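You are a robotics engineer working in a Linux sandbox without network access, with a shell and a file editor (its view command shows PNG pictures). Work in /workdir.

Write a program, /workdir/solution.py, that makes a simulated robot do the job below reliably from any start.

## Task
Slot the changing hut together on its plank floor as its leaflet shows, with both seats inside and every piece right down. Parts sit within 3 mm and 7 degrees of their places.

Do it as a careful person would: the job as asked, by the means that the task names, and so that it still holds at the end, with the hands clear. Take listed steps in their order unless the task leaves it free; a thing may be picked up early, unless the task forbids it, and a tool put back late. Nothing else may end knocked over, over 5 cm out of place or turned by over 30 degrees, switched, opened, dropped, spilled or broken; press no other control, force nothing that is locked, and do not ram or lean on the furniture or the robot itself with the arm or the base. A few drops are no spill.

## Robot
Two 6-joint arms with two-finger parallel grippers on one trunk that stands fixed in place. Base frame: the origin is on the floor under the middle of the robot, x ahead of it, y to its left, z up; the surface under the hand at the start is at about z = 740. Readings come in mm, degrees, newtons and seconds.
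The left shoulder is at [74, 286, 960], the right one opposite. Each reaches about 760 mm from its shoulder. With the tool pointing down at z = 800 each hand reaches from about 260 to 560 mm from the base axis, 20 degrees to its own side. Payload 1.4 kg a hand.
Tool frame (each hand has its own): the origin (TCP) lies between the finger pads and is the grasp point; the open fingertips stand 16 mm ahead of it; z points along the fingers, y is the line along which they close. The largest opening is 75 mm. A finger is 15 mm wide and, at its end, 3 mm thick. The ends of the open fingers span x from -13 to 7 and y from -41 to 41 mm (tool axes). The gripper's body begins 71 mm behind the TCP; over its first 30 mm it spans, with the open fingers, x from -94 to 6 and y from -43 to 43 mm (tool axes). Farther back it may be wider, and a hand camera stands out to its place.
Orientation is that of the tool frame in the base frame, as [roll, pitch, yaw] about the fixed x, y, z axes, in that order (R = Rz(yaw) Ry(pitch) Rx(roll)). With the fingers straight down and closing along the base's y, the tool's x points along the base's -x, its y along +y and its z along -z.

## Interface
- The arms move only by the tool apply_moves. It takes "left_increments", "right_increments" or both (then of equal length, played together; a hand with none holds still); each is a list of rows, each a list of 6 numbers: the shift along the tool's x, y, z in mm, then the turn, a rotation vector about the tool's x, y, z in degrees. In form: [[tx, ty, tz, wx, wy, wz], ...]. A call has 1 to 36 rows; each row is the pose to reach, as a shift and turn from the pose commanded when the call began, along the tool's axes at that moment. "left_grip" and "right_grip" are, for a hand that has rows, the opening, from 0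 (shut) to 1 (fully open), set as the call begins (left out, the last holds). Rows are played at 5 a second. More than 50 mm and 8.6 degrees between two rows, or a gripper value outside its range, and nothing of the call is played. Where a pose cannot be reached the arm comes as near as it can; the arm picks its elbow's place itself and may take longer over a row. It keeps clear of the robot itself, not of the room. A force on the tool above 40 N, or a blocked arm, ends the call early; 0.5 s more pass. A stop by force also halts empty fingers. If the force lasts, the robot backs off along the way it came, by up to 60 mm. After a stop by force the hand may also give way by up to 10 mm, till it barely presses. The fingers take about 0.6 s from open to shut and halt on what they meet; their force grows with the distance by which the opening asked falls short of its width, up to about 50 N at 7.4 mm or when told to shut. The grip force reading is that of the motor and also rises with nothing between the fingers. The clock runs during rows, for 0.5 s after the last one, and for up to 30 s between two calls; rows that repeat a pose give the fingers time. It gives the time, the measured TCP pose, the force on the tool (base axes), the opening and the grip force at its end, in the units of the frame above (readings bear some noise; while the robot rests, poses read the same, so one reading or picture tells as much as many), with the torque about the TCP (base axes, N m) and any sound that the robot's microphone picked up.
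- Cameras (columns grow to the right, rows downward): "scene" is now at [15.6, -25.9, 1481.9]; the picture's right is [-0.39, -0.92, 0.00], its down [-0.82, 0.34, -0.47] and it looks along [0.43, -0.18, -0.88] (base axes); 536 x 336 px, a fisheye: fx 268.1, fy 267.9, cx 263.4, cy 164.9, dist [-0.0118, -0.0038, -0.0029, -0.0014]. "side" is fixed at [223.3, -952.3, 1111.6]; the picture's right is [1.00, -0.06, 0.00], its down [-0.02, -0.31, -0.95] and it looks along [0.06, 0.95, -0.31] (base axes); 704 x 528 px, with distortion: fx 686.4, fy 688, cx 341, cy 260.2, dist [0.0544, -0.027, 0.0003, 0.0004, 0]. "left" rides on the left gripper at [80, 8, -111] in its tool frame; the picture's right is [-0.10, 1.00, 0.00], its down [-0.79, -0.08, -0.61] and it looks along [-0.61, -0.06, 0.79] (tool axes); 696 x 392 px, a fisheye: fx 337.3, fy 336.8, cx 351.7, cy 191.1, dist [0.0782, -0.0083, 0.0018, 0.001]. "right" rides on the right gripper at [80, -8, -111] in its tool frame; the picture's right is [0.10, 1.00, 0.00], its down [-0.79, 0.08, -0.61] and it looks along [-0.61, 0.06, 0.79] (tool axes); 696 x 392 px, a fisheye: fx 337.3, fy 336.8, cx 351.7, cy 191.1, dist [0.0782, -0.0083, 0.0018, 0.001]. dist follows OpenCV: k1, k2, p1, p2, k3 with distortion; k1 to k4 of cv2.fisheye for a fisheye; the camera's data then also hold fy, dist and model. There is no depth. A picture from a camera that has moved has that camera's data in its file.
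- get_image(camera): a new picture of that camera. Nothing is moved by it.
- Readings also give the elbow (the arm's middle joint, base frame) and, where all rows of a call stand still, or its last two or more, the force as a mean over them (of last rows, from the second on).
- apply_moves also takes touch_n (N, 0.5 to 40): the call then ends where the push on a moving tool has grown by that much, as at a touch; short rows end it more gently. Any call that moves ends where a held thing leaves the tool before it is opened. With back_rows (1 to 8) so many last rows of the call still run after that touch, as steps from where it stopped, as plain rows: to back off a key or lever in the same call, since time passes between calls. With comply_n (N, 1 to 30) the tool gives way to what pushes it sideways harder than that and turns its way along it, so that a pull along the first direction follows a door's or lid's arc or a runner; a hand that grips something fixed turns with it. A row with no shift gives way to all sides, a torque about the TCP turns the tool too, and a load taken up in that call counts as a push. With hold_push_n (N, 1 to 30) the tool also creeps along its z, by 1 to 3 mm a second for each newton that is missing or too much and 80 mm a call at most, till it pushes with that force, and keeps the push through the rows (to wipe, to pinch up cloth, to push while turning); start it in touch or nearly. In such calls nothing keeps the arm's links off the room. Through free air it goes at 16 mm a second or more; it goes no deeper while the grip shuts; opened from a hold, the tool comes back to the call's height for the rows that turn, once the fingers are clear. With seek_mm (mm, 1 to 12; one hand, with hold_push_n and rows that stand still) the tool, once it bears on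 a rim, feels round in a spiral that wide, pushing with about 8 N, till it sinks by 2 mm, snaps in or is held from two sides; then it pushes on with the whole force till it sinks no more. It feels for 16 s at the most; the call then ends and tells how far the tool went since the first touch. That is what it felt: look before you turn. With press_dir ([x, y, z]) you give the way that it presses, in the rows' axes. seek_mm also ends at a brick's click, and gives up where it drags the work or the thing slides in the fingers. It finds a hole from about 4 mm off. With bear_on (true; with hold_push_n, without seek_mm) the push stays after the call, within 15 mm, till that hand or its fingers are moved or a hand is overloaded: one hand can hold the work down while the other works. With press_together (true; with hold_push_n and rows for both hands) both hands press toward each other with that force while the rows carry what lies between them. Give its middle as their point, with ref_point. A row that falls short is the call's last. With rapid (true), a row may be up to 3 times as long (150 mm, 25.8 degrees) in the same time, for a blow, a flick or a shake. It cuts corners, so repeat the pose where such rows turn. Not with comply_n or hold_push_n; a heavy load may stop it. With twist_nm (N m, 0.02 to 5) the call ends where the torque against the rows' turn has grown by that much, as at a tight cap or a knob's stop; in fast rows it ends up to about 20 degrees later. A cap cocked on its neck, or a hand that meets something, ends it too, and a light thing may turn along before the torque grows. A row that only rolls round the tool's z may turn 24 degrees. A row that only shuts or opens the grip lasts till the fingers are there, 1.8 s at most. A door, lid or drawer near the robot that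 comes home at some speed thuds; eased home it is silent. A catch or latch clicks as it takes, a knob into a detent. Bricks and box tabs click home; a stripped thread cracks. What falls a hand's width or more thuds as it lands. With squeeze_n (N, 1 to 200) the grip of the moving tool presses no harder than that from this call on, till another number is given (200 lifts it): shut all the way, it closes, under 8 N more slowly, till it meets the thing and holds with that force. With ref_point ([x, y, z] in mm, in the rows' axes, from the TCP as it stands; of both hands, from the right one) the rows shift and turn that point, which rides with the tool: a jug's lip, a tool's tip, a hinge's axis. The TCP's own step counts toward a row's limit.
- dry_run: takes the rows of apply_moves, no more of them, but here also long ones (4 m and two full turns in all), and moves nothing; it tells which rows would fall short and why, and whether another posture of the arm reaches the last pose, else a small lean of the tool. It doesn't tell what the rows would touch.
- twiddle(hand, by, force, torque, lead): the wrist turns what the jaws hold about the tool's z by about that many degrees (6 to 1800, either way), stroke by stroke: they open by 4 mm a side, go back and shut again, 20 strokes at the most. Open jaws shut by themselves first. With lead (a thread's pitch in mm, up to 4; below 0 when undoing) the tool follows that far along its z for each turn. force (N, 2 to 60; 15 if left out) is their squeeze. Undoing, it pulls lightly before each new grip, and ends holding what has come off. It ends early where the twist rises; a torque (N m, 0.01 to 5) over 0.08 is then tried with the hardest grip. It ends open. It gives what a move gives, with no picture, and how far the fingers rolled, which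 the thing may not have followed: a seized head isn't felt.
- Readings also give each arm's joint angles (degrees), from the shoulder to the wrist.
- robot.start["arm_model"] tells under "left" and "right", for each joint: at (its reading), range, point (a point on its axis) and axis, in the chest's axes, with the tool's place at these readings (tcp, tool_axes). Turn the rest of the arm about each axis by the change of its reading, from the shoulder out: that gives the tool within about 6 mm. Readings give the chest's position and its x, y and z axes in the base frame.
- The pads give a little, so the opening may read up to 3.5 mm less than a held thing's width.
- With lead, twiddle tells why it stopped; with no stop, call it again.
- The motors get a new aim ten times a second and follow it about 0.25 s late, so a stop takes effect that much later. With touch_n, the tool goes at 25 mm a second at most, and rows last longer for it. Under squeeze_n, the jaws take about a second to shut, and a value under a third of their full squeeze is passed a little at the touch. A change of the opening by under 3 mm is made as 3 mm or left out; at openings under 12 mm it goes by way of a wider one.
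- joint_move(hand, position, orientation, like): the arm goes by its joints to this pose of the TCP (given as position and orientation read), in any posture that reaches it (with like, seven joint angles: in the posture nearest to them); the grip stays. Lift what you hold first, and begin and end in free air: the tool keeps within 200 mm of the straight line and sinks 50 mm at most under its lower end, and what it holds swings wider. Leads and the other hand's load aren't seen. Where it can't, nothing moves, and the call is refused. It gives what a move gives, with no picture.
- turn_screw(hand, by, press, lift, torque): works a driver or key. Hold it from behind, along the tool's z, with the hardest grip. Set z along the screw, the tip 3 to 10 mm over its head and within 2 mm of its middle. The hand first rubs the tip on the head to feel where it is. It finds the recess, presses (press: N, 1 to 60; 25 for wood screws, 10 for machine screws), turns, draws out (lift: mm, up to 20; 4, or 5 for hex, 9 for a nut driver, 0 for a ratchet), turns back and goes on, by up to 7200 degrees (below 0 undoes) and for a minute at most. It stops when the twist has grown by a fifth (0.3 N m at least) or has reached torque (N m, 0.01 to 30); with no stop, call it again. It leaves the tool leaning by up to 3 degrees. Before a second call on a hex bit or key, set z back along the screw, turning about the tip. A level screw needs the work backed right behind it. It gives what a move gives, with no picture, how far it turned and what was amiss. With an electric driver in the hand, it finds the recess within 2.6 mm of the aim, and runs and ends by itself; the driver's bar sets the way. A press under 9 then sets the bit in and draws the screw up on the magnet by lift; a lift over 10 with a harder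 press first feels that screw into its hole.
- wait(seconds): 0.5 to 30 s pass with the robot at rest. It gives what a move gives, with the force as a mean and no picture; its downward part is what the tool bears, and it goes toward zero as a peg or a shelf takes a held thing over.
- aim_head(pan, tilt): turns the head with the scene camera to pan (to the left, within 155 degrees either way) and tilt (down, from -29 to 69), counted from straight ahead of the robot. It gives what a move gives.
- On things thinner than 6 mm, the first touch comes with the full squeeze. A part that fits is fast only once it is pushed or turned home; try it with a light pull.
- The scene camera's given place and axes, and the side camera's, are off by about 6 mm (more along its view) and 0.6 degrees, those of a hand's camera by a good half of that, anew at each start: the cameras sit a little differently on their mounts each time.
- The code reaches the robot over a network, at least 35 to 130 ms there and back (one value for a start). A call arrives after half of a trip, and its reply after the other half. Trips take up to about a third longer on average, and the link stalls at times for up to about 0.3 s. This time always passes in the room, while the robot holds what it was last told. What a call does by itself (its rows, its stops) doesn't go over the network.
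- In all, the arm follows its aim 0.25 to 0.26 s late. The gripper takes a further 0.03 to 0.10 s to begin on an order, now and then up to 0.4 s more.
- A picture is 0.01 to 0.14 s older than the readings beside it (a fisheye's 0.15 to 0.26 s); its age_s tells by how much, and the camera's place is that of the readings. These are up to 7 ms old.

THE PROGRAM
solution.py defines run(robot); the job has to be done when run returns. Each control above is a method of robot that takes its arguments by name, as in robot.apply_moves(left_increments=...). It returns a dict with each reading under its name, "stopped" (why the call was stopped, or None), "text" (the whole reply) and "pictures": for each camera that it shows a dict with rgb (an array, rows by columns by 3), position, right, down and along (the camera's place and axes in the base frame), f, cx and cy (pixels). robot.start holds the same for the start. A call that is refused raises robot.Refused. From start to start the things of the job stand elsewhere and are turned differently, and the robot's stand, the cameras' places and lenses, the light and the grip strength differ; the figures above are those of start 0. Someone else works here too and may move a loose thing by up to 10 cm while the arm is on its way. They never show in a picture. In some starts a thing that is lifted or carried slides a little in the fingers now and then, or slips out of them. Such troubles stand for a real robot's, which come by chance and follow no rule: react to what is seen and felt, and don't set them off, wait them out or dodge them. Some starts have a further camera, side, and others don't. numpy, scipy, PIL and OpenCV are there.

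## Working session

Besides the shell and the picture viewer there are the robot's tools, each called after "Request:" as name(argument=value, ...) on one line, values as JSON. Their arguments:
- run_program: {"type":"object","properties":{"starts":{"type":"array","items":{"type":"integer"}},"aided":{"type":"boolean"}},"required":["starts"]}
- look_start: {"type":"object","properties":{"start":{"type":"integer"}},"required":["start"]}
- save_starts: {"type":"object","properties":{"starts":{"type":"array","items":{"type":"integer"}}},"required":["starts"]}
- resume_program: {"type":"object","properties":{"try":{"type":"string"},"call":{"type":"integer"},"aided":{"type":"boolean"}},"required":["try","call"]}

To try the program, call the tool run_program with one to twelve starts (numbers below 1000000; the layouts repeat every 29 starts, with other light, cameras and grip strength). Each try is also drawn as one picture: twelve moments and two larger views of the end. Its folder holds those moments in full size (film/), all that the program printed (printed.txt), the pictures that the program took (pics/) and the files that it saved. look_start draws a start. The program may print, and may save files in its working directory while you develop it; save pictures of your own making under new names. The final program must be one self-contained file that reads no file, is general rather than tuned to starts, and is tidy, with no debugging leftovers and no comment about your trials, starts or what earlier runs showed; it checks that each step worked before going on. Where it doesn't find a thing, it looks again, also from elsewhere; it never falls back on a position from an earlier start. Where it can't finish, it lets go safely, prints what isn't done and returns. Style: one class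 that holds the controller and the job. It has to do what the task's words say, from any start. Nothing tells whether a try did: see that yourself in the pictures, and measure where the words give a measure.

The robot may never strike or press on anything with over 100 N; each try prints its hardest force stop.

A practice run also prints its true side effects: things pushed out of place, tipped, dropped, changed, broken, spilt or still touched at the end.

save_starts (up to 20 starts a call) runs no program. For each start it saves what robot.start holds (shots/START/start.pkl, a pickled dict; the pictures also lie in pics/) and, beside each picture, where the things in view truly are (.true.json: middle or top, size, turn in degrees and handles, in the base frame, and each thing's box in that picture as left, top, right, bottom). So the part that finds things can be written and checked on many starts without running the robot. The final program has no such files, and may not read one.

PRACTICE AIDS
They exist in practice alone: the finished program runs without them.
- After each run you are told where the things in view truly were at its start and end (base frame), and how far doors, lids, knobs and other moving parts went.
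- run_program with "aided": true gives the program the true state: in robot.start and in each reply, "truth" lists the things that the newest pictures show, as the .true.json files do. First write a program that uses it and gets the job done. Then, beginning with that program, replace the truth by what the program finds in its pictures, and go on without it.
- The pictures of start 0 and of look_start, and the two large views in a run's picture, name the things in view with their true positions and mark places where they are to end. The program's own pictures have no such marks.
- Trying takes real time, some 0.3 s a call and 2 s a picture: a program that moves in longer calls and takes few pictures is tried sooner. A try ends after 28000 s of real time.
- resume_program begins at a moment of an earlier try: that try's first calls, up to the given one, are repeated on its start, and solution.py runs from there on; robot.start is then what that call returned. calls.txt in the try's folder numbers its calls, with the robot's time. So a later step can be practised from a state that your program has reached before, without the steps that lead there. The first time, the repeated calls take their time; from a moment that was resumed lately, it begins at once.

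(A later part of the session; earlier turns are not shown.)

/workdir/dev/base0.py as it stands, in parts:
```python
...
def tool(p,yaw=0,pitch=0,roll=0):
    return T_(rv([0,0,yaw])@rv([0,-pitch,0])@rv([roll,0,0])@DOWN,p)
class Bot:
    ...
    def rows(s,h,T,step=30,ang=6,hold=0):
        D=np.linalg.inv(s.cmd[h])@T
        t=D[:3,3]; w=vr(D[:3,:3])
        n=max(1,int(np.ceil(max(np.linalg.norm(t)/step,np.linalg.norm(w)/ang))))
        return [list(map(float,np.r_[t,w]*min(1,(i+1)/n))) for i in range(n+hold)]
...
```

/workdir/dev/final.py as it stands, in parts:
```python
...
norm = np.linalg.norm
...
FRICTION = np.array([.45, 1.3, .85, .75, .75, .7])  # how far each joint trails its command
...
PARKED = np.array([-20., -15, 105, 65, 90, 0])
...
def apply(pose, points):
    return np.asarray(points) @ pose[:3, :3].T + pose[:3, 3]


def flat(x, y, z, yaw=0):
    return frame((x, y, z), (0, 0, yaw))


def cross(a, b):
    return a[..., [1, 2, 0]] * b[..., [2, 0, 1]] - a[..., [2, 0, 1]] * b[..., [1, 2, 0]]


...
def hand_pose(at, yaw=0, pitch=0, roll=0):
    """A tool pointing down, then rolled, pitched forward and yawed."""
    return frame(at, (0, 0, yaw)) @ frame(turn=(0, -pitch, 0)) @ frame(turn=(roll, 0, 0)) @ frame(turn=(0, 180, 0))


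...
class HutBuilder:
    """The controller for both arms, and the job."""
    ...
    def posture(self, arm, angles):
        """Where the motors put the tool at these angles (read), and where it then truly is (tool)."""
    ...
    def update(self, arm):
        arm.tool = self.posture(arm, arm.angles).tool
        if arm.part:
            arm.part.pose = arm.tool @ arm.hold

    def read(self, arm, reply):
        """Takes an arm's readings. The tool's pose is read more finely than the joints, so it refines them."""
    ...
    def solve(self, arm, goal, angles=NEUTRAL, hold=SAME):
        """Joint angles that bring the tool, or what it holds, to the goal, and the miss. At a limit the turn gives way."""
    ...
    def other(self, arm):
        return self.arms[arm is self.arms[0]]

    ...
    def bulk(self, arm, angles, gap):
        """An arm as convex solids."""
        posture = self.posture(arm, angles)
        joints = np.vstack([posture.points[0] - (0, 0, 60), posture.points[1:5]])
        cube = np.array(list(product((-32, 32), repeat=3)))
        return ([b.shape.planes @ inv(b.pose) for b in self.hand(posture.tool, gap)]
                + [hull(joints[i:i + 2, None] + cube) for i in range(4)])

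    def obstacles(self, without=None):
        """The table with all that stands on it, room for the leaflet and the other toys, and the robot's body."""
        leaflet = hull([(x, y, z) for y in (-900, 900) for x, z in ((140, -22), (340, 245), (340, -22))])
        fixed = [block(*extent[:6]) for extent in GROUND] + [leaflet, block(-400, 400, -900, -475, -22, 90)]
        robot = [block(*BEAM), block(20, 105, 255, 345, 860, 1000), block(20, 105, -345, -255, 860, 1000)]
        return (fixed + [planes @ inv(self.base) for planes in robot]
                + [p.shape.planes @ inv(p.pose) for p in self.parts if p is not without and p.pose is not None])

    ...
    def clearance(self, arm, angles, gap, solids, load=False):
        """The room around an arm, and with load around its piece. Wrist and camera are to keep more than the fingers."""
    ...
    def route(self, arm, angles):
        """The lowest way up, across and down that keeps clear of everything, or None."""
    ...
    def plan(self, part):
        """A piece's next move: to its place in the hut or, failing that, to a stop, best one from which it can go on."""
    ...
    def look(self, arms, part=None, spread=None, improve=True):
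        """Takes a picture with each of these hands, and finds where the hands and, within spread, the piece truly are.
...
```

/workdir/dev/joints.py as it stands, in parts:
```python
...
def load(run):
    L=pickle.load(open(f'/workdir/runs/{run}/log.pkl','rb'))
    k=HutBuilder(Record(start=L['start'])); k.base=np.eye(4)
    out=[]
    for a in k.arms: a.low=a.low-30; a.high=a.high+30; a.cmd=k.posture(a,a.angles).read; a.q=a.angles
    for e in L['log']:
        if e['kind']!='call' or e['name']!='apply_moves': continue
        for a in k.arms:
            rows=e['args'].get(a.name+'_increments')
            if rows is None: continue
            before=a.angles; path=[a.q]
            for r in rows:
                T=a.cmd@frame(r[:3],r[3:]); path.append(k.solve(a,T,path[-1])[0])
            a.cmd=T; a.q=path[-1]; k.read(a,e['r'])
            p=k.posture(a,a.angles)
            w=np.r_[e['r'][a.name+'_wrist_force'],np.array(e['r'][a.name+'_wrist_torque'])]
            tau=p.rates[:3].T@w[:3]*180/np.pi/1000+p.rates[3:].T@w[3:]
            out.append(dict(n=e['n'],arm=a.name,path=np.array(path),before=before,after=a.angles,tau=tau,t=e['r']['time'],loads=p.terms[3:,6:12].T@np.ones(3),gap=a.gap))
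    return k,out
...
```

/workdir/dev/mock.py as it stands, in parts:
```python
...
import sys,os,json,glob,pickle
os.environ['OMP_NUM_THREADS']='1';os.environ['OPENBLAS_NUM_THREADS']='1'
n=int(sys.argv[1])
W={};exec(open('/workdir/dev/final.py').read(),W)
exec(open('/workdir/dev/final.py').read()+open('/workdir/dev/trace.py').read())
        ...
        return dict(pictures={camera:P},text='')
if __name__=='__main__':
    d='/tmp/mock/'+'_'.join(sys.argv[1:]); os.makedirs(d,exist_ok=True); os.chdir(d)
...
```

```bash
cd /workdir; python - <<'E'
import pickle,numpy as np
np.set_printoptions(precision=2,suppress=True,linewidth=200)
o=pickle.load(open('/workdir/runs/012_start25/out.pkl','rb'))
last=None
for tag,q,a,F,T,t in o:
    if tag in('joint_move','settled') or 'e45' in tag: print(tag,a-q,F,round(t,1))
E
```

```text
settled [-0.03  0.02  0.36 -0.15 -0.1  -0.01] [ 1.4 -1.4  1.2] 18.5
e45 tiny0 [-0.04 -0.    0.39 -0.16 -0.1  -0.01] [ 2.2 -2.5  1.1] 19.7
e45 tiny0 [-0.04 -0.    0.39 -0.16 -0.1  -0.01] [ 1.4 -1.3  1.1] 20.9
e45 tiny0 [-0.04 -0.    0.39 -0.16 -0.1  -0.01] [ 0.5 -1.4  1.9] 22.0
e45 tiny0 [-0.03 -0.    0.39 -0.16 -0.08 -0.01] [ 1.9 -1.8  1.3] 23.2
e45 tiny0 [-0.02 -0.01  0.4  -0.15 -0.08 -0.01] [ 1.5 -1.3  0.7] 24.4
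e45 tiny0 [-0.02 -0.01  0.4  -0.15 -0.08 -0.01] [ 1.7 -1.9  0.9] 25.5
e45 tiny0 [-0.02 -0.01  0.4  -0.15 -0.08 -0.01] [ 2.1 -2.2  1.1] 26.7
e45 tiny0 [-0.02 -0.03  0.46 -0.19 -0.08 -0.  ] [ 1.4 -2.8  0.4] 27.9
e45 tiny0 [-0.02 -0.03  0.46 -0.19 -0.08 -0.  ] [ 1.1 -1.3  0.8] 29.1
e45 tiny0 [-0.02 -0.03  0.46 -0.19 -0.08 -0.  ] [ 1.8 -1.4  1. ] 30.2
e45 tiny1e-06 [-0.02 -0.03  0.46 -0.19 -0.08 -0.  ] [ 0.8 -1.1  0.5] 31.4
e45 tiny1e-06 [-0.01 -0.03  0.46 -0.19 -0.03  0.  ] [ 0.9 -1.1  1.4] 32.6
e45 tiny1e-06 [-0.01 -0.03  0.46 -0.19 -0.03  0.  ] [ 1.1 -1.8  0.5] 33.7
e45 tiny1e-06 [-0.01 -0.03  0.46 -0.19 -0.03  0.  ] [ 1.8 -1.6  0.5] 34.9
e45 tiny1e-06 [-0.01 -0.03  0.46 -0.19 -0.03  0.  ] [ 1.6 -2.4  0.9] 36.1
e45 tiny1e-06 [-0.01 -0.03  0.46 -0.19 -0.03  0.  ] [ 0.4 -1.1  0.8] 37.2
e45 tiny1e-06 [-0.01 -0.03  0.46 -0.19 -0.03  0.  ] [ 1.4 -1.4  1. ] 38.4
e45 tiny1e-06 [ 0.   -0.03  0.47 -0.18 -0.03  0.01] [ 1.2 -1.8  0.9] 39.6
e45 tiny1e-06 [ 0.   -0.03  0.47 -0.18 -0.03  0.01] [ 1.8 -1.2  0.3] 40.8
e45 tiny1e-06 [ 0.   -0.03  0.47 -0.18 -0.03  0.01] [ 1.1 -1.7  1.7] 41.9
e45 tiny0.001 [ 0.   -0.03  0.47 -0.18 -0.03  0.01] [ 1.2 -0.1  0.1] 43.1
e45 tiny0.001 [ 0.   -0.03  0.47 -0.18 -0.03  0.01] [ 0.7 -1.2  0.7] 44.3
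e45 tiny0.001 [ 0.01 -0.03  0.46 -0.17  0.    0.02] [ 0.9 -1.3  0.5] 45.4
e45 tiny0.001 [ 0.01 -0.03  0.46 -0.17  0.    0.02] [ 0.9 -0.5  0. ] 46.6
e45 tiny0.001 [ 0.01 -0.03  0.46 -0.17  0.    0.02] [-0.2 -2.1 -0.3] 47.8
e45 tiny0.001 [ 0.01 -0.03  0.46 -0.17  0.    0.02] [ 1.  -1.5  1.8] 48.9
e45 tiny0.001 [ 0.01 -0.03  0.46 -0.17  0.    0.02] [ 0.2 -1.6  0.5] 50.1
e45 tiny0.001 [ 0.01 -0.03  0.46 -0.17  0.    0.02] [ 0.6 -0.9  1.2] 51.3
e45 tiny0.001 [ 0.01 -0.03  0.46 -0.17  0.    0.02] [ 0.3 -2.5 -0.1] 52.5
e45 tiny0.001 [ 0.01 -0.03  0.46 -0.17  0.    0.02] [ 1.3 -0.9  0.1] 53.6
e45 tiny0.03 [ 0.01 -0.03  0.46 -0.17  0.    0.02] [ 1.3 -0.8  0.3] 54.8
e45 tiny0.03 [ 0.01 -0.03  0.46 -0.17  0.    0.02] [ 1.7 -1.5  0.4] 56.0
e45 tiny0.03 [ 0.01 -0.03  0.46 -0.17  0.    0.02] [ 1.5 -1.1  0.4] 57.1
e45 tiny0.03 [ 0.01 -0.03  0.46 -0.17  0.    0.02] [ 1.6 -1.9  0.1] 58.3
e45 tiny0.03 [ 0.01 -0.03  0.46 -0.17  0.    0.02] [ 0.6 -0.9  0.3] 59.5
e45 tiny0.03 [ 0.01 -0.05  0.51 -0.21  0.    0.02] [ 1.  -1.6  1. ] 60.6
e45 tiny0.03 [ 0.01 -0.05  0.51 -0.21  0.    0.02] [ 0.9 -0.9  0.5] 61.8
e45 tiny0.03 [ 0.01 -0.05  0.51 -0.21  0.    0.02] [ 1.8 -2.   0.1] 63.0
e45 tiny0.03 [ 0.01 -0.05  0.51 -0.21  0.    0.02] [ 0.9 -0.7  0.4] 64.2
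e45 tiny0.03 [ 0.01 -0.05  0.51 -0.21  0.    0.02] [ 1.3 -1.5  1.5] 65.3
e45 tiny0.3 [ 0.01 -0.05  0.51 -0.21  0.    0.02] [ 1.6 -0.1  0.5] 66.5
e45 tiny0.3 [ 0.01 -0.05  0.51 -0.21  0.    0.02] [ 0.5 -0.7 -0.3] 67.7
e45 tiny0.3 [ 0.   -0.06  0.52 -0.2   0.    0.02] [ 0.3 -1.2  0.3] 68.8
e45 tiny0.3 [ 0.   -0.06  0.52 -0.2   0.    0.02] [ 1.2 -1.2  0.5] 70.0
e45 tiny0.3 [ 0.   -0.07  0.52 -0.19  0.    0.02] [ 1.5 -1.2 -0.1] 71.2
e45 tiny0.3 [ 0.05 -0.06  0.52 -0.2  -0.01 -0.01] [-1.1  2.5 -1.2] 72.3
e45 tiny0.3 [ 0.01 -0.07  0.52 -0.2  -0.03  0.01] [ 0.7 -0.3 -0.2] 73.5
e45 tiny0.3 [ 0.02 -0.07  0.52 -0.21 -0.03  0.02] [ 0.5 -0.1  0. ] 74.7
e45 tiny0.3 [ 0.02 -0.07  0.52 -0.21 -0.03  0.02] [ 0.5 -0.7  0.5] 75.8
e45 tiny0.3 [ 0.02 -0.08  0.51 -0.21 -0.03  0.01] [1.1 0.6 0.3] 77.0
e45 roll [-0.01 -0.07  0.51 -0.21 -0.01  0.1 ] [ 2.2 -3.1  1.6] 78.2
e45 roll [-0.08 -0.05 -0.02  0.05 -0.01  0.01] [-4.1  5.5 -3.3] 79.4
e45 roll [ 0.01 -0.07 -0.03  0.05 -0.03  0.09] [-4.9  5.6 -3.3] 80.5
e45 roll [ 0.07 -0.09 -0.02  0.04  0.    0.02] [ 1.4 -3.4  1.6] 81.7
e45 roll [ 0.04 -0.07 -0.03  0.05 -0.03  0.11] [-0.5  1.3 -0.6] 82.9
e45 roll [ 0.08 -0.07 -0.03  0.05 -0.03  0.03] [ 4.4 -4.8  2. ] 84.0
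e45 roll [ 0.02 -0.06  0.15  0.03 -0.01  0.09] [ 3.7 -2.7  1.3] 85.2
e45 roll [-0.09 -0.05  0.16  0.02 -0.01 -0.1 ] [ 3.8 -5.8  1.8] 86.4
joint_move [-0.07 -0.07  0.25 -0.07 -0.03 -0.  ] [ 3.7 -4.6  2. ] 87.2
joint_move [-0.08 -0.07  0.42 -0.19 -0.05 -0.09] [-2.6  1.1 -1.3] 88.0
joint_move [-0.07 -0.08  0.35 -0.16 -0.03 -0.  ] [ 2.2 -3.1  0.5] 88.8
joint_move [-0.07 -0.06  0.35 -0.16 -0.01 -0.05] [ 0.6 -0.1  0.8] 89.6
joint_move [-0.07 -0.08  0.36 -0.15 -0.01  0.09] [ 3.6 -4.1  2.5] 90.3
joint_move [-0.07 -0.07  0.36 -0.15  0.    0.  ] [ 0.4 -1.4  1. ] 91.1
joint_move [ 0.02 -0.06  0.38 -0.15 -0.01  0.09] [0.2 0.1 0.2] 91.9
joint_move [-0.06 -0.07  0.39 -0.14 -0.01 -0.08] [-3.8  4.1 -1.7] 92.7
settled [ 0.03  0.09  0.3  -0.36 -0.18  0.07] [-0.4  1.2 -1.3] 99.2
settled [ 0.07  0.34  0.04  0.19 -0.11  0.19] [ 0.7  0.5 -0.5] 126.8
settled [ 0.1   0.23 -0.09  0.09 -0.13  0.09] [ 0.4 -0.1 -0.7] 155.1
```

```bash
cd /workdir; cat > dev/vis.py <<'E'
# vis.py RUN look#[l|r][:x0,y0,x1,y1] ... : pictures of looks, re-fitted, beside the drawing
import sys,os,pickle
os.environ['OMP_NUM_THREADS']='1'
exec(open('/workdir/dev/final.py').read())
np.set_printoptions(precision=1, suppress=True, linewidth=200, floatmode="fixed")
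def load(run): return pickle.load(open(f'/workdir/runs/{run}/log.pkl','rb'))
def restore(L,i):
    e=L['log'][i]; pics=iter(L['pics'][e['pic']:])
    def get_image(camera):
        d,png=next(pics); return dict(pictures={camera:dict(d,rgb=cv2.imdecode(png,1))})
    b=HutBuilder(Record(start=L['start'],get_image=get_image)); s=e['state']
    b.base=b.beam.pose=s['base']
    for p,(pose,loose,*_) in zip(b.parts,s['parts']): p.pose,p.loose=pose,loose
    for a,d in zip(b.arms,s['arms']):
        vars(a).update(d); a.part=b.parts[d['part'][0]] if d['part'] else None
    return b,e
def relook(L,i):
    b,e=restore(L,i)
    arms=[b.arms[n=='right'] for n in e['arms']]
    return b,b.look(arms,b.parts[e['part'][0]] if e['part'] else None,e['spread'],e['improve'])
if __name__=='__main__':
    L=load(sys.argv[1]); rows=[]; both='-d' in sys.argv
    for a in [x for x in sys.argv[2:] if x[0]!='-']:
        a,_,crop=a.partition(':'); cam=a[-1]; i=int(a[:-1])
        if both:
            b,views=relook(L,i); v=[v for v in views if v.camera[0]==cam][0]; ims=[v.rgb,v.drawing]
        else:
            e=L['log'][i]; ims=[cv2.imdecode(L['pics'][e['pic']+[n[0] for n in e['arms']].index(cam)][1],1)]
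        for im in ims:
            if crop: x0,y0,x1,y1=map(int,crop.split(',')); im=cv2.resize(im[y0:y1,x0:x1],(696,392),interpolation=cv2.INTER_CUBIC)
            im=im.copy(); cv2.putText(im,a,(4,14),0,.5,(255,255,0)); rows.append(im)
    if len(rows)%2: rows.append(rows[0]*0)
    cv2.imwrite('/tmp/v.png',np.vstack([np.hstack(rows[i:i+2]) for i in range(0,len(rows),2)])[...,::-1])
E
python dev/vis.py 013_start3 125l 129l 133l 143l 155l 133r
```

```text
(no output)
```

View /tmp/v.png

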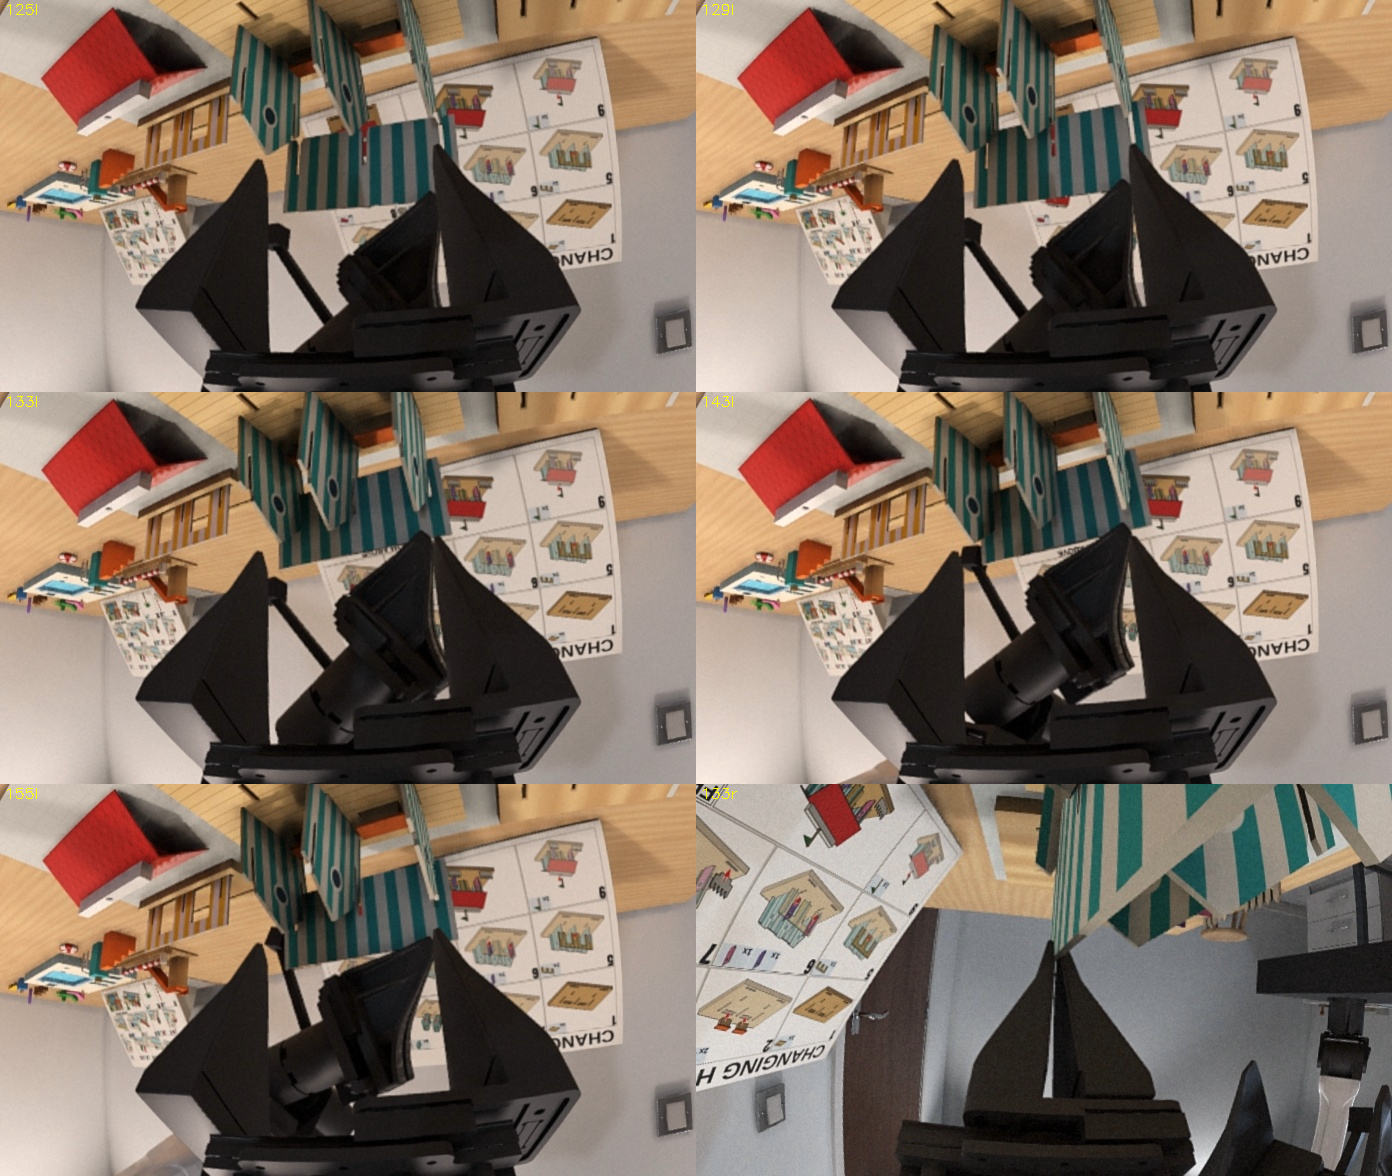

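```bash
cd /workdir; for s in 25 3 0; do awk '/PLAN/{p=($0 ~ /gable/)} p' runs/013_start$s/trace.txt | grep -vE "route|vantage" | cut -c1-250 | sed -E 's/^\[[^]]*\] +//' | head -33 | grep -E "PLAN|togoal" | sed -E 's/ +/ /g; s/\[ /[/g' | awk '{ if ($1 ~ /^look/) { sub(/^.*\| /,"look "); } print }'; done | head -80
```

```text
PLAN c63 gable left final=True cost 2.0 w3 from [60.0 170.0 88.0] y0 p40 r0 to [30.0 -70.0 90.0] y0 p40 r0 (0.3s)
look 0.71/118 moved [0.0 0.1 0.0 0.1 0.1 -0.2] togoal [30.0 240.1 -2.0 0.1 0.1 -0.2]
glide c74 e114 off [-2.4 0.3 -5.1] F [0.4 0.2 -1.4] togoal [26.7 240.4 16.9 0.2 0.7 -0.2]
look 0.82/561 inhand [-1.0 0.2 -2.1 0.0 -0.1 0.0] togoal [-8.6 0.9 29.4 -0.1 0.4 -0.8]
shake c79 e66 off [-1.0 -0.3 5.2] F [-1.1 1.6 0.5] togoal [-1.0 -0.8 0.2 -0.3 0.0 -0.1]
look 0.84/506 inhand [-0.2 0.0 -0.2 0.0 -0.1 -0.0] togoal [0.4 -0.2 0.2 -0.2 -0.1 0.2]
look 0.78/458 moved [0.1 -0.1 0.1 -0.2 0.1 0.1] togoal [0.4 -0.3 0.3 -0.4 0.0 0.3]
PLAN c85 gable left final=True cost 1.3 w3 from [60.0 220.0 88.0] y0 p30 r0 to [30.0 0.0 90.0] y0 p30 r0 (0.1s)
look 0.74/124 moved [0.0 0.0 0.0 -0.0 0.1 -0.1] togoal [30.0 220.0 -2.0 -0.0 0.1 -0.1]
glide c95 e107 off [-2.4 0.6 -4.8] F [-1.4 0.7 -2.3] togoal [26.7 220.7 17.3 0.0 0.7 -0.2]
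look 0.77/398 inhand [0.3 0.2 -1.8 0.0 -0.1 0.0] togoal [-4.4 -0.6 27.9 0.0 0.7 -0.6]
shake c100 e77 off [-0.5 0.3 5.6] F [-0.5 -1.5 1.9] togoal [-0.8 0.3 0.6 0.0 0.1 -0.1]
look 0.64/301 inhand [-0.2 0.0 0.3 -0.0 0.1 -0.2] togoal [0.0 -0.3 0.3 -0.1 0.2 0.1]
look 0.66/249 moved [0.1 1.1 -0.4 0.5 0.0 -0.4] togoal [-0.0 0.4 0.3 0.4 0.2 -0.3]
PLAN c106 gable left final=True cost 0.0 w3 from [60.0 270.0 88.0] y0 p10 r0 to [30.0 70.0 90.0] y0 p10 r0 (0.0s)
look 0.55/139 moved [0.0 0.2 0.0 -0.2 0.0 -0.0] togoal [30.0 200.2 -2.0 -0.2 0.0 -0.0]
glide c118 e83 off [-0.2 0.7 -6.0] F [1.3 0.7 -1.3] togoal [28.8 201.1 16.0 -0.1 0.7 -0.0]
PLAN c62 gable left final=True cost 3.7 w3 from [45.0 170.0 78.0] y0 p50 r0 to [15.0 -70.0 80.0] y0 p50 r0 (0.5s)
look 0.73/140 moved [0.0 0.2 0.0 0.3 0.1 -0.1] togoal [30.0 240.2 -2.0 0.3 0.1 -0.1]
glide c74 e105 off [-2.8 1.0 -8.3] F [0.8 0.7 -1.8] togoal [26.2 241.7 13.6 0.6 0.9 -0.0]
look 0.71/543 inhand [-1.3 0.2 -0.7 0.2 -0.3 0.2] togoal [-7.6 -0.3 18.9 1.1 1.1 -1.5]
shake c79 e57 off [-1.1 -0.6 4.5] F [-2.1 3.1 0.2] togoal [-1.2 -1.0 -0.5 -0.2 0.1 -0.2]
look 0.75/493 inhand [0.1 0.0 -0.1 -0.0 0.0 -0.0] togoal [0.6 -0.1 0.2 -0.2 -0.1 0.1]
look 0.85/436 moved [-0.3 -0.1 0.0 -1.7 0.2 -0.6] togoal [0.5 0.0 0.4 -1.9 0.0 -0.5]
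PLAN c85 gable left final=True cost 2.7 w3 from [60.0 220.0 88.0] y0 p50 r0 to [30.0 0.0 90.0] y0 p50 r0 (0.3s)
look 0.72/124 moved [0.0 0.0 0.1 0.1 0.1 -0.1] togoal [30.0 220.0 -1.9 0.1 0.1 -0.1]
glide c97 e105 off [-2.5 0.8 -8.5] F [-1.7 0.6 -2.3] togoal [26.3 221.2 13.5 0.4 0.9 -0.2]
look 0.84/436 inhand [0.5 0.2 -0.7 0.2 -0.2 0.2] togoal [-6.0 -5.1 25.0 0.1 0.2 -1.1]
shake c102 e76 off [-0.3 -0.8 5.2] F [0.8 -1.8 1.5] togoal [-0.4 -0.9 0.2 -0.0 0.0 -0.1]
look 0.79/342 inhand [0.1 0.1 0.0 -0.0 0.3 -0.1] togoal [0.1 -0.3 0.4 -0.1 0.3 0.1]
look 0.59/293 moved [-0.7 -0.1 0.8 1.4 -0.3 0.8] togoal [0.1 -0.6 1.3 1.3 -0.1 1.0]
PLAN c108 gable left final=True cost 1.3 w3 from [60.0 270.0 88.0] y0 p30 r0 to [30.0 70.0 90.0] y0 p30 r0 (0.1s)
look 0.66/122 moved [0.0 0.2 -0.0 -0.2 0.1 -0.2] togoal [30.0 200.2 -2.0 -0.2 0.1 -0.2]
PLAN c60 gable right final=True cost 0.7 w3 from [60.0 170.0 88.0] y0 p20 r0 to [30.0 -70.0 90.0] y0 p20 r0 (0.1s)
look 0.59/96 moved [0.1 -0.6 0.0 -0.4 0.1 0.5] togoal [30.1 239.4 -2.0 -0.4 0.1 0.5]
glide c69 e53 off [-1.4 -0.9 -7.8] F [-2.2 -3.2 -1.9] togoal [27.5 237.9 14.3 -0.8 0.8 0.5]
look 0.76/150 inhand [0.2 0.4 -0.2 0.3 1.8 0.4] togoal [-4.1 -0.1 24.3 -0.4 2.1 -1.3]
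shake c74 e116 off [-2.3 -0.3 5.6] F [1.0 -0.5 3.8] togoal [-3.0 -0.6 0.7 -0.2 0.5 0.1]
look 0.62/146 inhand [0.1 -0.1 -0.3 -0.1 0.2 0.1] togoal [-3.3 -0.5 1.0 0.1 0.6 0.1]
look 0.62/118 moved [-0.6 -1.5 -1.8 -0.5 -0.4 -0.4] togoal [0.4 -0.4 -0.2 -0.1 -0.7 -0.2]
PLAN c80 gable right final=True cost 1.3 w3 from [60.0 220.0 88.0] y0 p30 r0 to [30.0 0.0 90.0] y0 p30 r0 (0.2s)
look 0.55/100 moved [0.0 0.0 0.1 -0.1 0.1 -0.1] togoal [30.0 220.0 -1.9 -0.1 0.1 -0.1]
glide c92 e51 off [-2.4 -2.0 -11.5] F [2.1 3.9 -1.3] togoal [26.4 216.6 10.6 -1.0 0.9 0.1]
look 0.72/162 inhand [0.1 0.4 -0.9 0.1 0.4 0.6] togoal [-3.9 -1.9 22.1 -0.3 0.8 -1.1]
shake c97 e118 off [-0.6 0.3 4.5] F [2.3 0.9 2.3] togoal [-0.9 0.5 -0.5 0.1 0.2 0.1]
look 0.61/168 inhand [0.1 -0.0 -0.4 -0.0 -0.1 -0.0] togoal [-0.6 -0.2 -0.1 0.2 0.1 0.0]
look 0.65/124 moved [-0.1 0.0 -0.1 -0.6 0.1 -0.1] togoal [-0.5 -0.4 -0.2 -0.4 0.2 -0.1]
PLAN c103 gable left final=True cost 0.7 w3 from [60.0 270.0 88.0] y0 p20 r0 to [30.0 70.0 90.0] y0 p20 r0 (0.1s)
look 0.62/121 moved [0.0 0.0 0.0 -0.3 0.0 0.1] togoal [30.0 200.0 -2.0 -0.3 0.0 0.1]
glide c112 e102 off [-0.9 1.2 -5.8] F [0.5 -0.9 -2.6] togoal [27.9 201.8 16.2 0.1 0.8 0.1]
```

```bash
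cd /workdir; cat > /tmp/t.py <<'E'
import sys,os,pickle
exec(open('/workdir/dev/final.py').read())
np.set_printoptions(precision=0, suppress=True, linewidth=200)
S=pickle.load(open('/workdir/shots/25/start.pkl','rb'))
for Fx,Fy in (510,-30),(460,-30),(460,-130):
    b=HutBuilder(Record(start=S)); b.base=b.beam.pose=flat(-Fx,-Fy,-762); a=b.arms[1]
    print(Fx,Fy)
    for pitch in (10,30,40,50,60,70,80):
        s=f'p{pitch}: '
        for y in (-70,-35,0,35):
            for h in (0,40,88):
                q,m=b.solve(a,hand_pose((70,y,70+h),90,pitch)); s+=f'{q[2]:3.0f}'+(f'/{norm(m[3:]):.0f}' if norm(m[3:])>.3 else '  ')
            s+=' |'
        for y in (-70,0,70):
            q,m=b.solve(a,hand_pose((115,-245+y,57),90,pitch)); s+=f' src{y} {q[2]:3.0f}/{norm(m[3:]):.0f}'
        print(s,q)
E
python /tmp/t.py
```

```text
510 -30
p10:  30/9 30/12 30/15 | 30/12 30/15 30/18 | 30/16 30/18 30/22 | 30/20 30/22 30/25 | src-70  30/11 src0  30/10 src70  30/12 [ 11.  71.  30.  65.  80. -79.]
p30:  30/3 30/5 30/8 | 30/4 30/7 30/10 | 30/7 30/9 30/12 | 30/10 30/12 30/15 | src-70  30/13 src0  30/10 src70  30/9 [  5.  71.  30.  65.  60. -81.]
p40:  31   30/2 30/5 | 30/1 30/3 30/6 | 30/3 30/5 30/8 | 30/5 30/7 30/10 | src-70  30/14 src0  30/10 src70  30/8 [  2.  73.  30.  65.  50. -82.]
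p50:  42   33   30/2 | 40   30   30/3 | 34   30/1 30/4 | 30/1 30/3 30/5 | src-70  30/16 src0  30/11 src70  30/8 [ -0.  74.  30.  64.  40. -83.]
p60:  49   44   31   | 50   45   33   | 49   44   30   | 45   39   30/1 | src-70  30/18 src0  30/12 src70  30/8 [ -3.  76.  30.  63.  30. -83.]
p70:  55   52   44   | 59   56   49   | 59   57   51   | 58   55   49   | src-70  30/25 src0  30/13 src70  30/8 [ -5.  79.  30.  61.  20. -83.]
p80:  63   61   57   | 69   68   65   | 70   70   67   | 68   68   66   | src-70  30/21 src0  30/15 src70  30/8 [ -6.  82.  30.  58.  10. -81.]
460 -30
p10:  38   30/1 30/20 | 30/2 30/4 30/9 | 30/6 30/8 30/12 | 30/10 30/12 30/16 | src-70  35/0 src0  36/0 src70  30/1 [ 12.  70.  30.  77.  80. -78.]
p30:  60   53   40   | 55   47   30   | 47   37   30/2 | 33   30/2 30/5 | src-70  30/2 src0  36/0 src70  40/0 [  5.  66.  40.  71.  60. -84.]
p40:  67   62   52   | 64   58   47   | 59   53   40   | 52   45   30/0 | src-70  30/10 src0  31/0 src70  42/0 [  2.  66.  42.  70.  50. -87.]
p50:  72   68   60   | 71   67   58   | 68   64   55   | 64   59   50   | src-70  30/8 src0  30/1 src70  42/0 [ -0.  68.  42.  71.  40. -91.]
p60:  76   73   67   | 77   74   68   | 76   73   67   | 73   70   64   | src-70  30/10 src0  30/4 src70  37/0 [ -3.  72.  37.  75.  30. -96.]
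p70:  80   78   73   | 83   81   76   | 83   81   77   | 81   80   76   | src-70  30/16 src0  30/7 src70  30/1 [  -5.   79.   30.   83.   21. -103.]
p80:  86   85   81   | 90   89   87   | 91   90   88   | 89   89   87   | src-70  34/17 src0  35/10 src70  30/3 [  -7.   82.   30.   86.   11. -109.]
460 -130
p10:  60   53   39   | 55   47   33/1 | 47   38   30/5 | 36   30/2 30/22 | src-70  30/3 src0  30/0 src70  37/0 [  1.  67.  37.  76.  80. -89.]
p30:  67   61   50   | 66   60   49   | 63   57   45   | 59   53   39   | src-70  30/43 src0  30/15 src70  30/0 [ -6.  71.  30.  82.  60. -96.]
p40:  68   63   53   | 69   64   54   | 68   63   54   | 67   61   51   | src-70  30/40 src0  30/12 src70  30/1 [  -9.   72.   30.   83.   51. -100.]
p50:  69   64   56   | 71   67   58   | 72   68   60   | 72   68   60   | src-70  30/36 src0  30/11 src70  30/6 [ -12.   74.   30.   86.   39. -110.]
p60:  67   63   56   | 72   68   61   | 75   71   65   | 77   73   67   | src-70  30/34 src0  30/13 src70  30/6 [ -14.   76.   30.   86.   32. -108.]
p70:  62   59   53   | 70   68   62   | 77   74   69   | 81   79   74   | src-70  30/33 src0  30/17 src70  30/17 [ -13.   76.   30.   86.   34. -115.]
p80:  57/2 55/2 57/3 | 63   62   57   | 78   76   72   | 87   86   83   | src-70  30/32 src0  32/20 src70  35/13 [ -18.   78.   35.   86.   15. -115.]
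```

```bash
cd /workdir; cat > /tmp/fr.py <<'E'
import sys; sys.argv=['x']; __name__='m'
exec(open('/workdir/dev/joints.py').read())
rows=[]
for run in ('013_start25','013_start3','013_start0'):
    k,out=load(run)
    for o in out:
        P=o['path']
        if len(P)<7: continue
        d=np.diff(P,axis=0)
        if (np.diff(np.sign(d[:,1]))!=0).sum()>4: continue     # shake
        if np.abs(P[-2]-P[-3]).max()>1e-2: continue
        a=k.arms[o['arm']=='right']; p=k.posture(a,o['after'])
        masses=np.array([p.points[2],p.points[3],apply(p.read,(-35,0,-100))]); lev=cross(p.axes[:,None],masses-p.points[:,None])[...,2]
        loads=(lev*(np.arange(6)[:,None]<(2,3,6))).sum(1)/100
        lead=P[-2]-P[-1]; mv=P[-1]-P[max(0,len(P)-7)]
        rows.append((run[-2:],o['n'],lead,o['after']-P[-1],loads,mv,o['gap'],o['after']))
pickle.dump(rows,open('/tmp/fr.pkl','wb'))
for j in range(6):
    for run in ('25','t3','t0',None):
        R=[r for r in rows if (run is None or r[0]==run) and abs(r[2][j])>.75*FRICTION[j] and abs(r[5][j])>2.5 and r[6]>5]
        if len(R)<8: continue
        s=np.array([np.sign(r[2][j]) for r in R]); lag=np.array([r[2][j]-r[3][j] for r in R]); L=np.array([r[4][j] for r in R])
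        A=np.stack([s,s*np.abs(L),np.ones(len(s)),L],1) if j in(1,2,3) else np.stack([s,np.ones(len(s))],1)
        c=np.linalg.lstsq(A,lag,rcond=None)[0]
        print(j,run,len(R),c,'res',np.std(lag-A@c).round(2),'load range',np.percentile(L,[0,50,100]))
E
python /tmp/fr.py
```

```text
0 25 15 [ 0.45 -0.01] res 0.19 load range [0.00 0.00 0.00]
0 t3 15 [0.48 0.01] res 0.12 load range [0.00 0.00 0.00]
0 t0 16 [0.38 0.05] res 0.13 load range [0.00 0.00 0.00]
0 None 46 [0.44 0.02] res 0.16 load range [0.00 0.00 0.00]
1 25 22 [ 0.14  0.16 -0.06  0.02] res 0.17 load range [-11.55  -5.77  -3.29]
1 t3 26 [0.36 0.12 0.08 0.03] res 0.21 load range [-12.49  -8.54  -2.89]
1 t0 23 [ 0.62  0.05 -0.17 -0.03] res 0.28 load range [-11.24  -5.16  -1.35]
1 None 71 [ 0.36  0.11 -0.08  0.01] res 0.26 load range [-12.49  -6.16  -1.35]
2 25 18 [ 0.92 -0.01 -0.75 -0.11] res 0.34 load range [-5.62 -5.05 -4.04]
2 t3 18 [ 1.00 -0.02  1.27  0.31] res 0.51 load range [-5.73 -5.22 -4.56]
2 t0 17 [ 1.15 -0.06 -0.74 -0.13] res 0.22 load range [-5.58 -4.91 -3.90]
2 None 53 [ 0.93 -0.01 -0.01  0.04] res 0.4 load range [-5.73 -5.15 -3.90]
3 25 28 [0.61 0.52 0.03 0.03] res 0.33 load range [-0.82 -0.17  0.32]
3 t3 22 [ 1.47 -0.56  0.44  0.74] res 0.56 load range [-1.00 -0.62  0.25]
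3 t0 31 [ 0.79  0.11 -0.06  0.30] res 0.27 load range [-0.82  0.07  0.20]
3 None 81 [0.77 0.36 0.05 0.19] res 0.45 load range [-1.00 -0.22  0.32]
4 25 8 [ 0.77 -0.05] res 0.26 load range [-0.35  0.00  0.13]
4 t0 8 [0.81 0.04] res 0.19 load range [-0.24  0.01  0.27]
4 None 23 [ 0.85 -0.07] res 0.23 load range [-0.45 -0.00  0.27]
5 25 16 [ 0.68 -0.01] res 0.14 load range [-0.00  0.00  0.00]
5 t3 14 [0.77 0.01] res 0.15 load range [-0.01  0.00  0.00]
5 t0 16 [0.76 0.02] res 0.19 load range [-0.01  0.00  0.01]
5 None 46 [0.74 0.01] res 0.17 load range [-0.01  0.00  0.01]
```

```bash
cd /workdir; cat > /tmp/t.py <<'E'
import sys; sys.argv=['x']; __name__='m'
exec(open('/workdir/dev/vis.py').read())
L=load('013_start15')
b=HutBuilder(Record(start=L['start'])); b.base=b.beam.pose=L['end']['base']
for e in L['log']:
    if e['kind']=='call' and e['n'] in(15,18):
        for a in b.arms: b.read(a,e['r'])
        P=[b.posture(a,a.angles) for a in b.arms]
        segs=[[np.linspace(x,y,20) for x,y in zip(list(p.points[1:5]),list(p.points[2:5])+[p.read[:3,3]])] for p in P]
        print(np.array([[norm(s[:,None]-t[None],axis=2).min() for t in segs[1]] for s in segs[0]]))
        print([p.read[:3,3] for p in P],[a.angles for a in b.arms])
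        print(b.clearance(b.arms[0],b.arms[0].angles,75,b.bulk(b.arms[1],b.arms[1].angles,75)))
L=load('013_start0')
b=HutBuilder(Record(start=L['start'])); s=L['end']; b.base=b.beam.pose=s['base']
for p,(pose,loose) in zip(b.parts,s['parts']): p.pose,p.loose=pose,loose
for a,d in zip(b.arms,s['arms']): vars(a).update(d); a.part=None
p=b.parts[7]; p.setbacks={}; m=b.plan(p); a=m.arm; o=b.other(a)
print(m.postures[4],o.angles, b.posture(o,o.angles).tool[:3,3])
print([b.clearance(a,q,27,b.obstacles()) for q in m.postures],[b.clearance(a,q,27,b.bulk(o,o.angles,75)) for q in m.postures])
E
python /tmp/t.py; grep -A8 "PLAN c173" runs/013_start0/trace.txt | cut -c1-200
```

```text
[[432.9 372.0 373.2 393.8]
 [289.4 130.0 128.3 142.7]
 [289.0 124.1  93.2  86.8]
 [290.2 132.0  93.2  86.8]]
[array([-127.6,  -69.7,  105.4]), array([-120.0, -194.9,  138.3])] [array([57.8, 33.6, 86.3, 61.8, 90.0, 70.4]), array([ 26.9,   9.8, 114.9,  66.0,  85.5,  23.5])]
3.1522178649902344
[[432.9 372.2 373.5 394.1]
 [288.9 130.2 128.5 143.0]
 [288.5 124.3  93.6  87.0]
 [289.7 132.2  93.6  87.0]]
[array([-128.2,  -69.6,  105.5]), array([-120.1, -195.0,  138.5])] [array([57.9, 33.5, 86.3, 61.9, 90.0, 70.7]), array([ 26.9,   9.8, 114.9,  66.1,  85.5,  23.5])]
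3.3712910970052086
[ 61.2  38.3  77.3  58.2 106.8  61.0] [-20.2 -14.8 104.4  65.1  89.9  -0.1] [-59.9 517.6 279.3]
[np.float64(-0.5204808976915147), np.float64(21.7937068939209), np.float64(37.17908477783203), np.float64(11.702279154459635), np.float64(38.29315185546875), np.float64(12.029449462890625)] [np.float64(420.08258056640625), np.float64(412.508544921875), np.float64(407.4460144042969), np.float64(155.65423583984375), np.float64(149.48898315429688), np.float64(155.6541748046875)]
[  410| 750] PLAN c173 purple door right final=True cost 2.5 w3 from [-71.0 220.0  53.0] y0 p20 r0 to [-47.0 -53.0  55.0] y0 p20 r0 (1.1s)
[  410| 750]   vantage False (0.2s)
[  414| 753]   route right -> [-91.5 220.0 109.4] y-0 p20 r0 None (0.1s)
[  414| 753]   route left -> [-61.5 516.3 276.9] y17 p24 r0 None (0.3s)
[  414| 754]   route right -> [-91.5 220.0 109.4] y-0 p20 r0 None (0.1s)
[  414| 754] TROUBLE <run_path>.Trouble: the right arm has no clear way
[  414| 755] PLAN c174 purple door right final=True cost 2.5 w3 from [-71.0 220.0  53.0] y0 p20 r0 to [-47.0 -53.0  55.0] y0 p20 r0 (1.2s)
[  414| 755]   vantage False (0.2s)
[  417| 757]   route right -> [-91.5 220.0 109.4] y-0 p20 r0 None (0.1s)
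```

```bash
cd /workdir; cat >> /tmp/t.py <<'E'
print('----')
for e in L['log']:
    if e['kind']=='call' and e['n']==174:
        for x in b.arms: b.read(x,e['r']); x.aim=x.angles
print([ (x.angles,x.tool[:3,3]) for x in b.arms])
o=b.arms[0]
for x in b.arms: print([round(float(b.clearance(x,x.aim,x.gap,[s]))) for s in b.obstacles()])
print(b.route(a,m.postures[4]) is None, b.route(o,PARKED) is None)
E
python /tmp/t.py | sed -n '/----/,$p'; grep -B12 "PLAN c173" runs/013_start0/trace.txt | cut -c1-200
```

```text
----
[(array([ 79.1,  14.4,  98.9,  41.8, 122.8,  55.5]), array([-162.3,   46.0,  181.0])), (array([ 31.9,  22.2,  99.6,  57.7,  81.2, -56.9]), array([ -9.8,   7.0, 123.9]))]
[187, 181, 165, 167, 213, 338, 447, 68, 147, 97, 174, 175, 148, 146, 146, 180, 119, 130, 111, 138, 191, 243, 211]
[129, 123, 107, 123, 146, 184, 324, 129, 290, 126, 90, 88, 57, 13, 34, 57, 31, 128, 106, 142, 213, 157, 198]
True True
[  370| 624]     shake c157 e98 off [ 0.0  0.3 -0.0] F [-1.9  1.0  0.0]
[  372| 628]   shut c158 gap 2.3
[  374| 635]     glide c159 e96 off [-0.8  0.9 -3.6] F [ 2.4 -0.7 -1.6] togoal [-243.9  -76.7    7.4    0.4   -0.0    0.4]
[  374| 635]   route right -> [-10.0  20.4 170.0] y90 p10 r0 top 240 (0.2s)
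[  379| 648]   look#138 c162 l 0.99/451 [ 0.0  0.4  0.3 -0.1 -0.0  0.1] r 0.95/660 [-1.1  1.3 -0.3 -0.0 -0.0 -0.1] | 0.80/482 inhand [-0.4  0.4  0.3  0.4  0.1  0.5] togoal [ 1.0  3.3 96.8  0.2  0.1  0
[  388| 670]     shake c164 e96 off [-0.9 -0.3  1.2] F [ 0.7 -0.3 -0.5] togoal [-0.3  0.9 65.1  0.0 -0.0  0.1]
[  397| 700]     shake c166 e101 off [-0.4  0.1 -1.2] F [ 1.7  0.7 -0.3] togoal [-0.3  0.9 24.9  0.4  0.3  0.1]
[  404| 732]     shake c167 e105 off [-0.6 -0.2  5.8] F [-0.3  0.0  3.3] togoal [-0.3  0.4 -0.1 -0.2  0.1  0.0]
[  404| 736]   look#144 c169 l 0.99/420 [ 0.1 -0.2  0.0 -0.0  0.0 -0.0] r 0.96/816 [ 1.3 -0.3 -0.9  0.2 -0.0  0.1] | 0.87/368 inhand [-0.5  0.0  1.0  0.0  0.2  0.1] togoal [-1.4 -0.1 -0.3 -0.4  0.3 -0
[  404| 736]   SINK True
[  410| 746]     glide c171 e100 off [-1.1 -1.2 -3.0] F [ 1.9  1.9 -0.4]
[  410| 749]   look#147 c173 l 1.00/432 [-0.0  0.1  0.0  0.0  0.0 -0.0] r 0.96/761 [-0.3 -0.4  0.2 -0.1  0.1  0.0] | 0.88/368 moved [-1.6  1.9  0.1 -0.0  0.2 -0.1] togoal [-1.2 -0.7 -0.2 -0.9  0.1 -0.
[  410| 750] PLAN c173 purple door right final=True cost 2.5 w3 from [-71.0 220.0  53.0] y0 p20 r0 to [-47.0 -53.0  55.0] y0 p20 r0 (1.1s)
```

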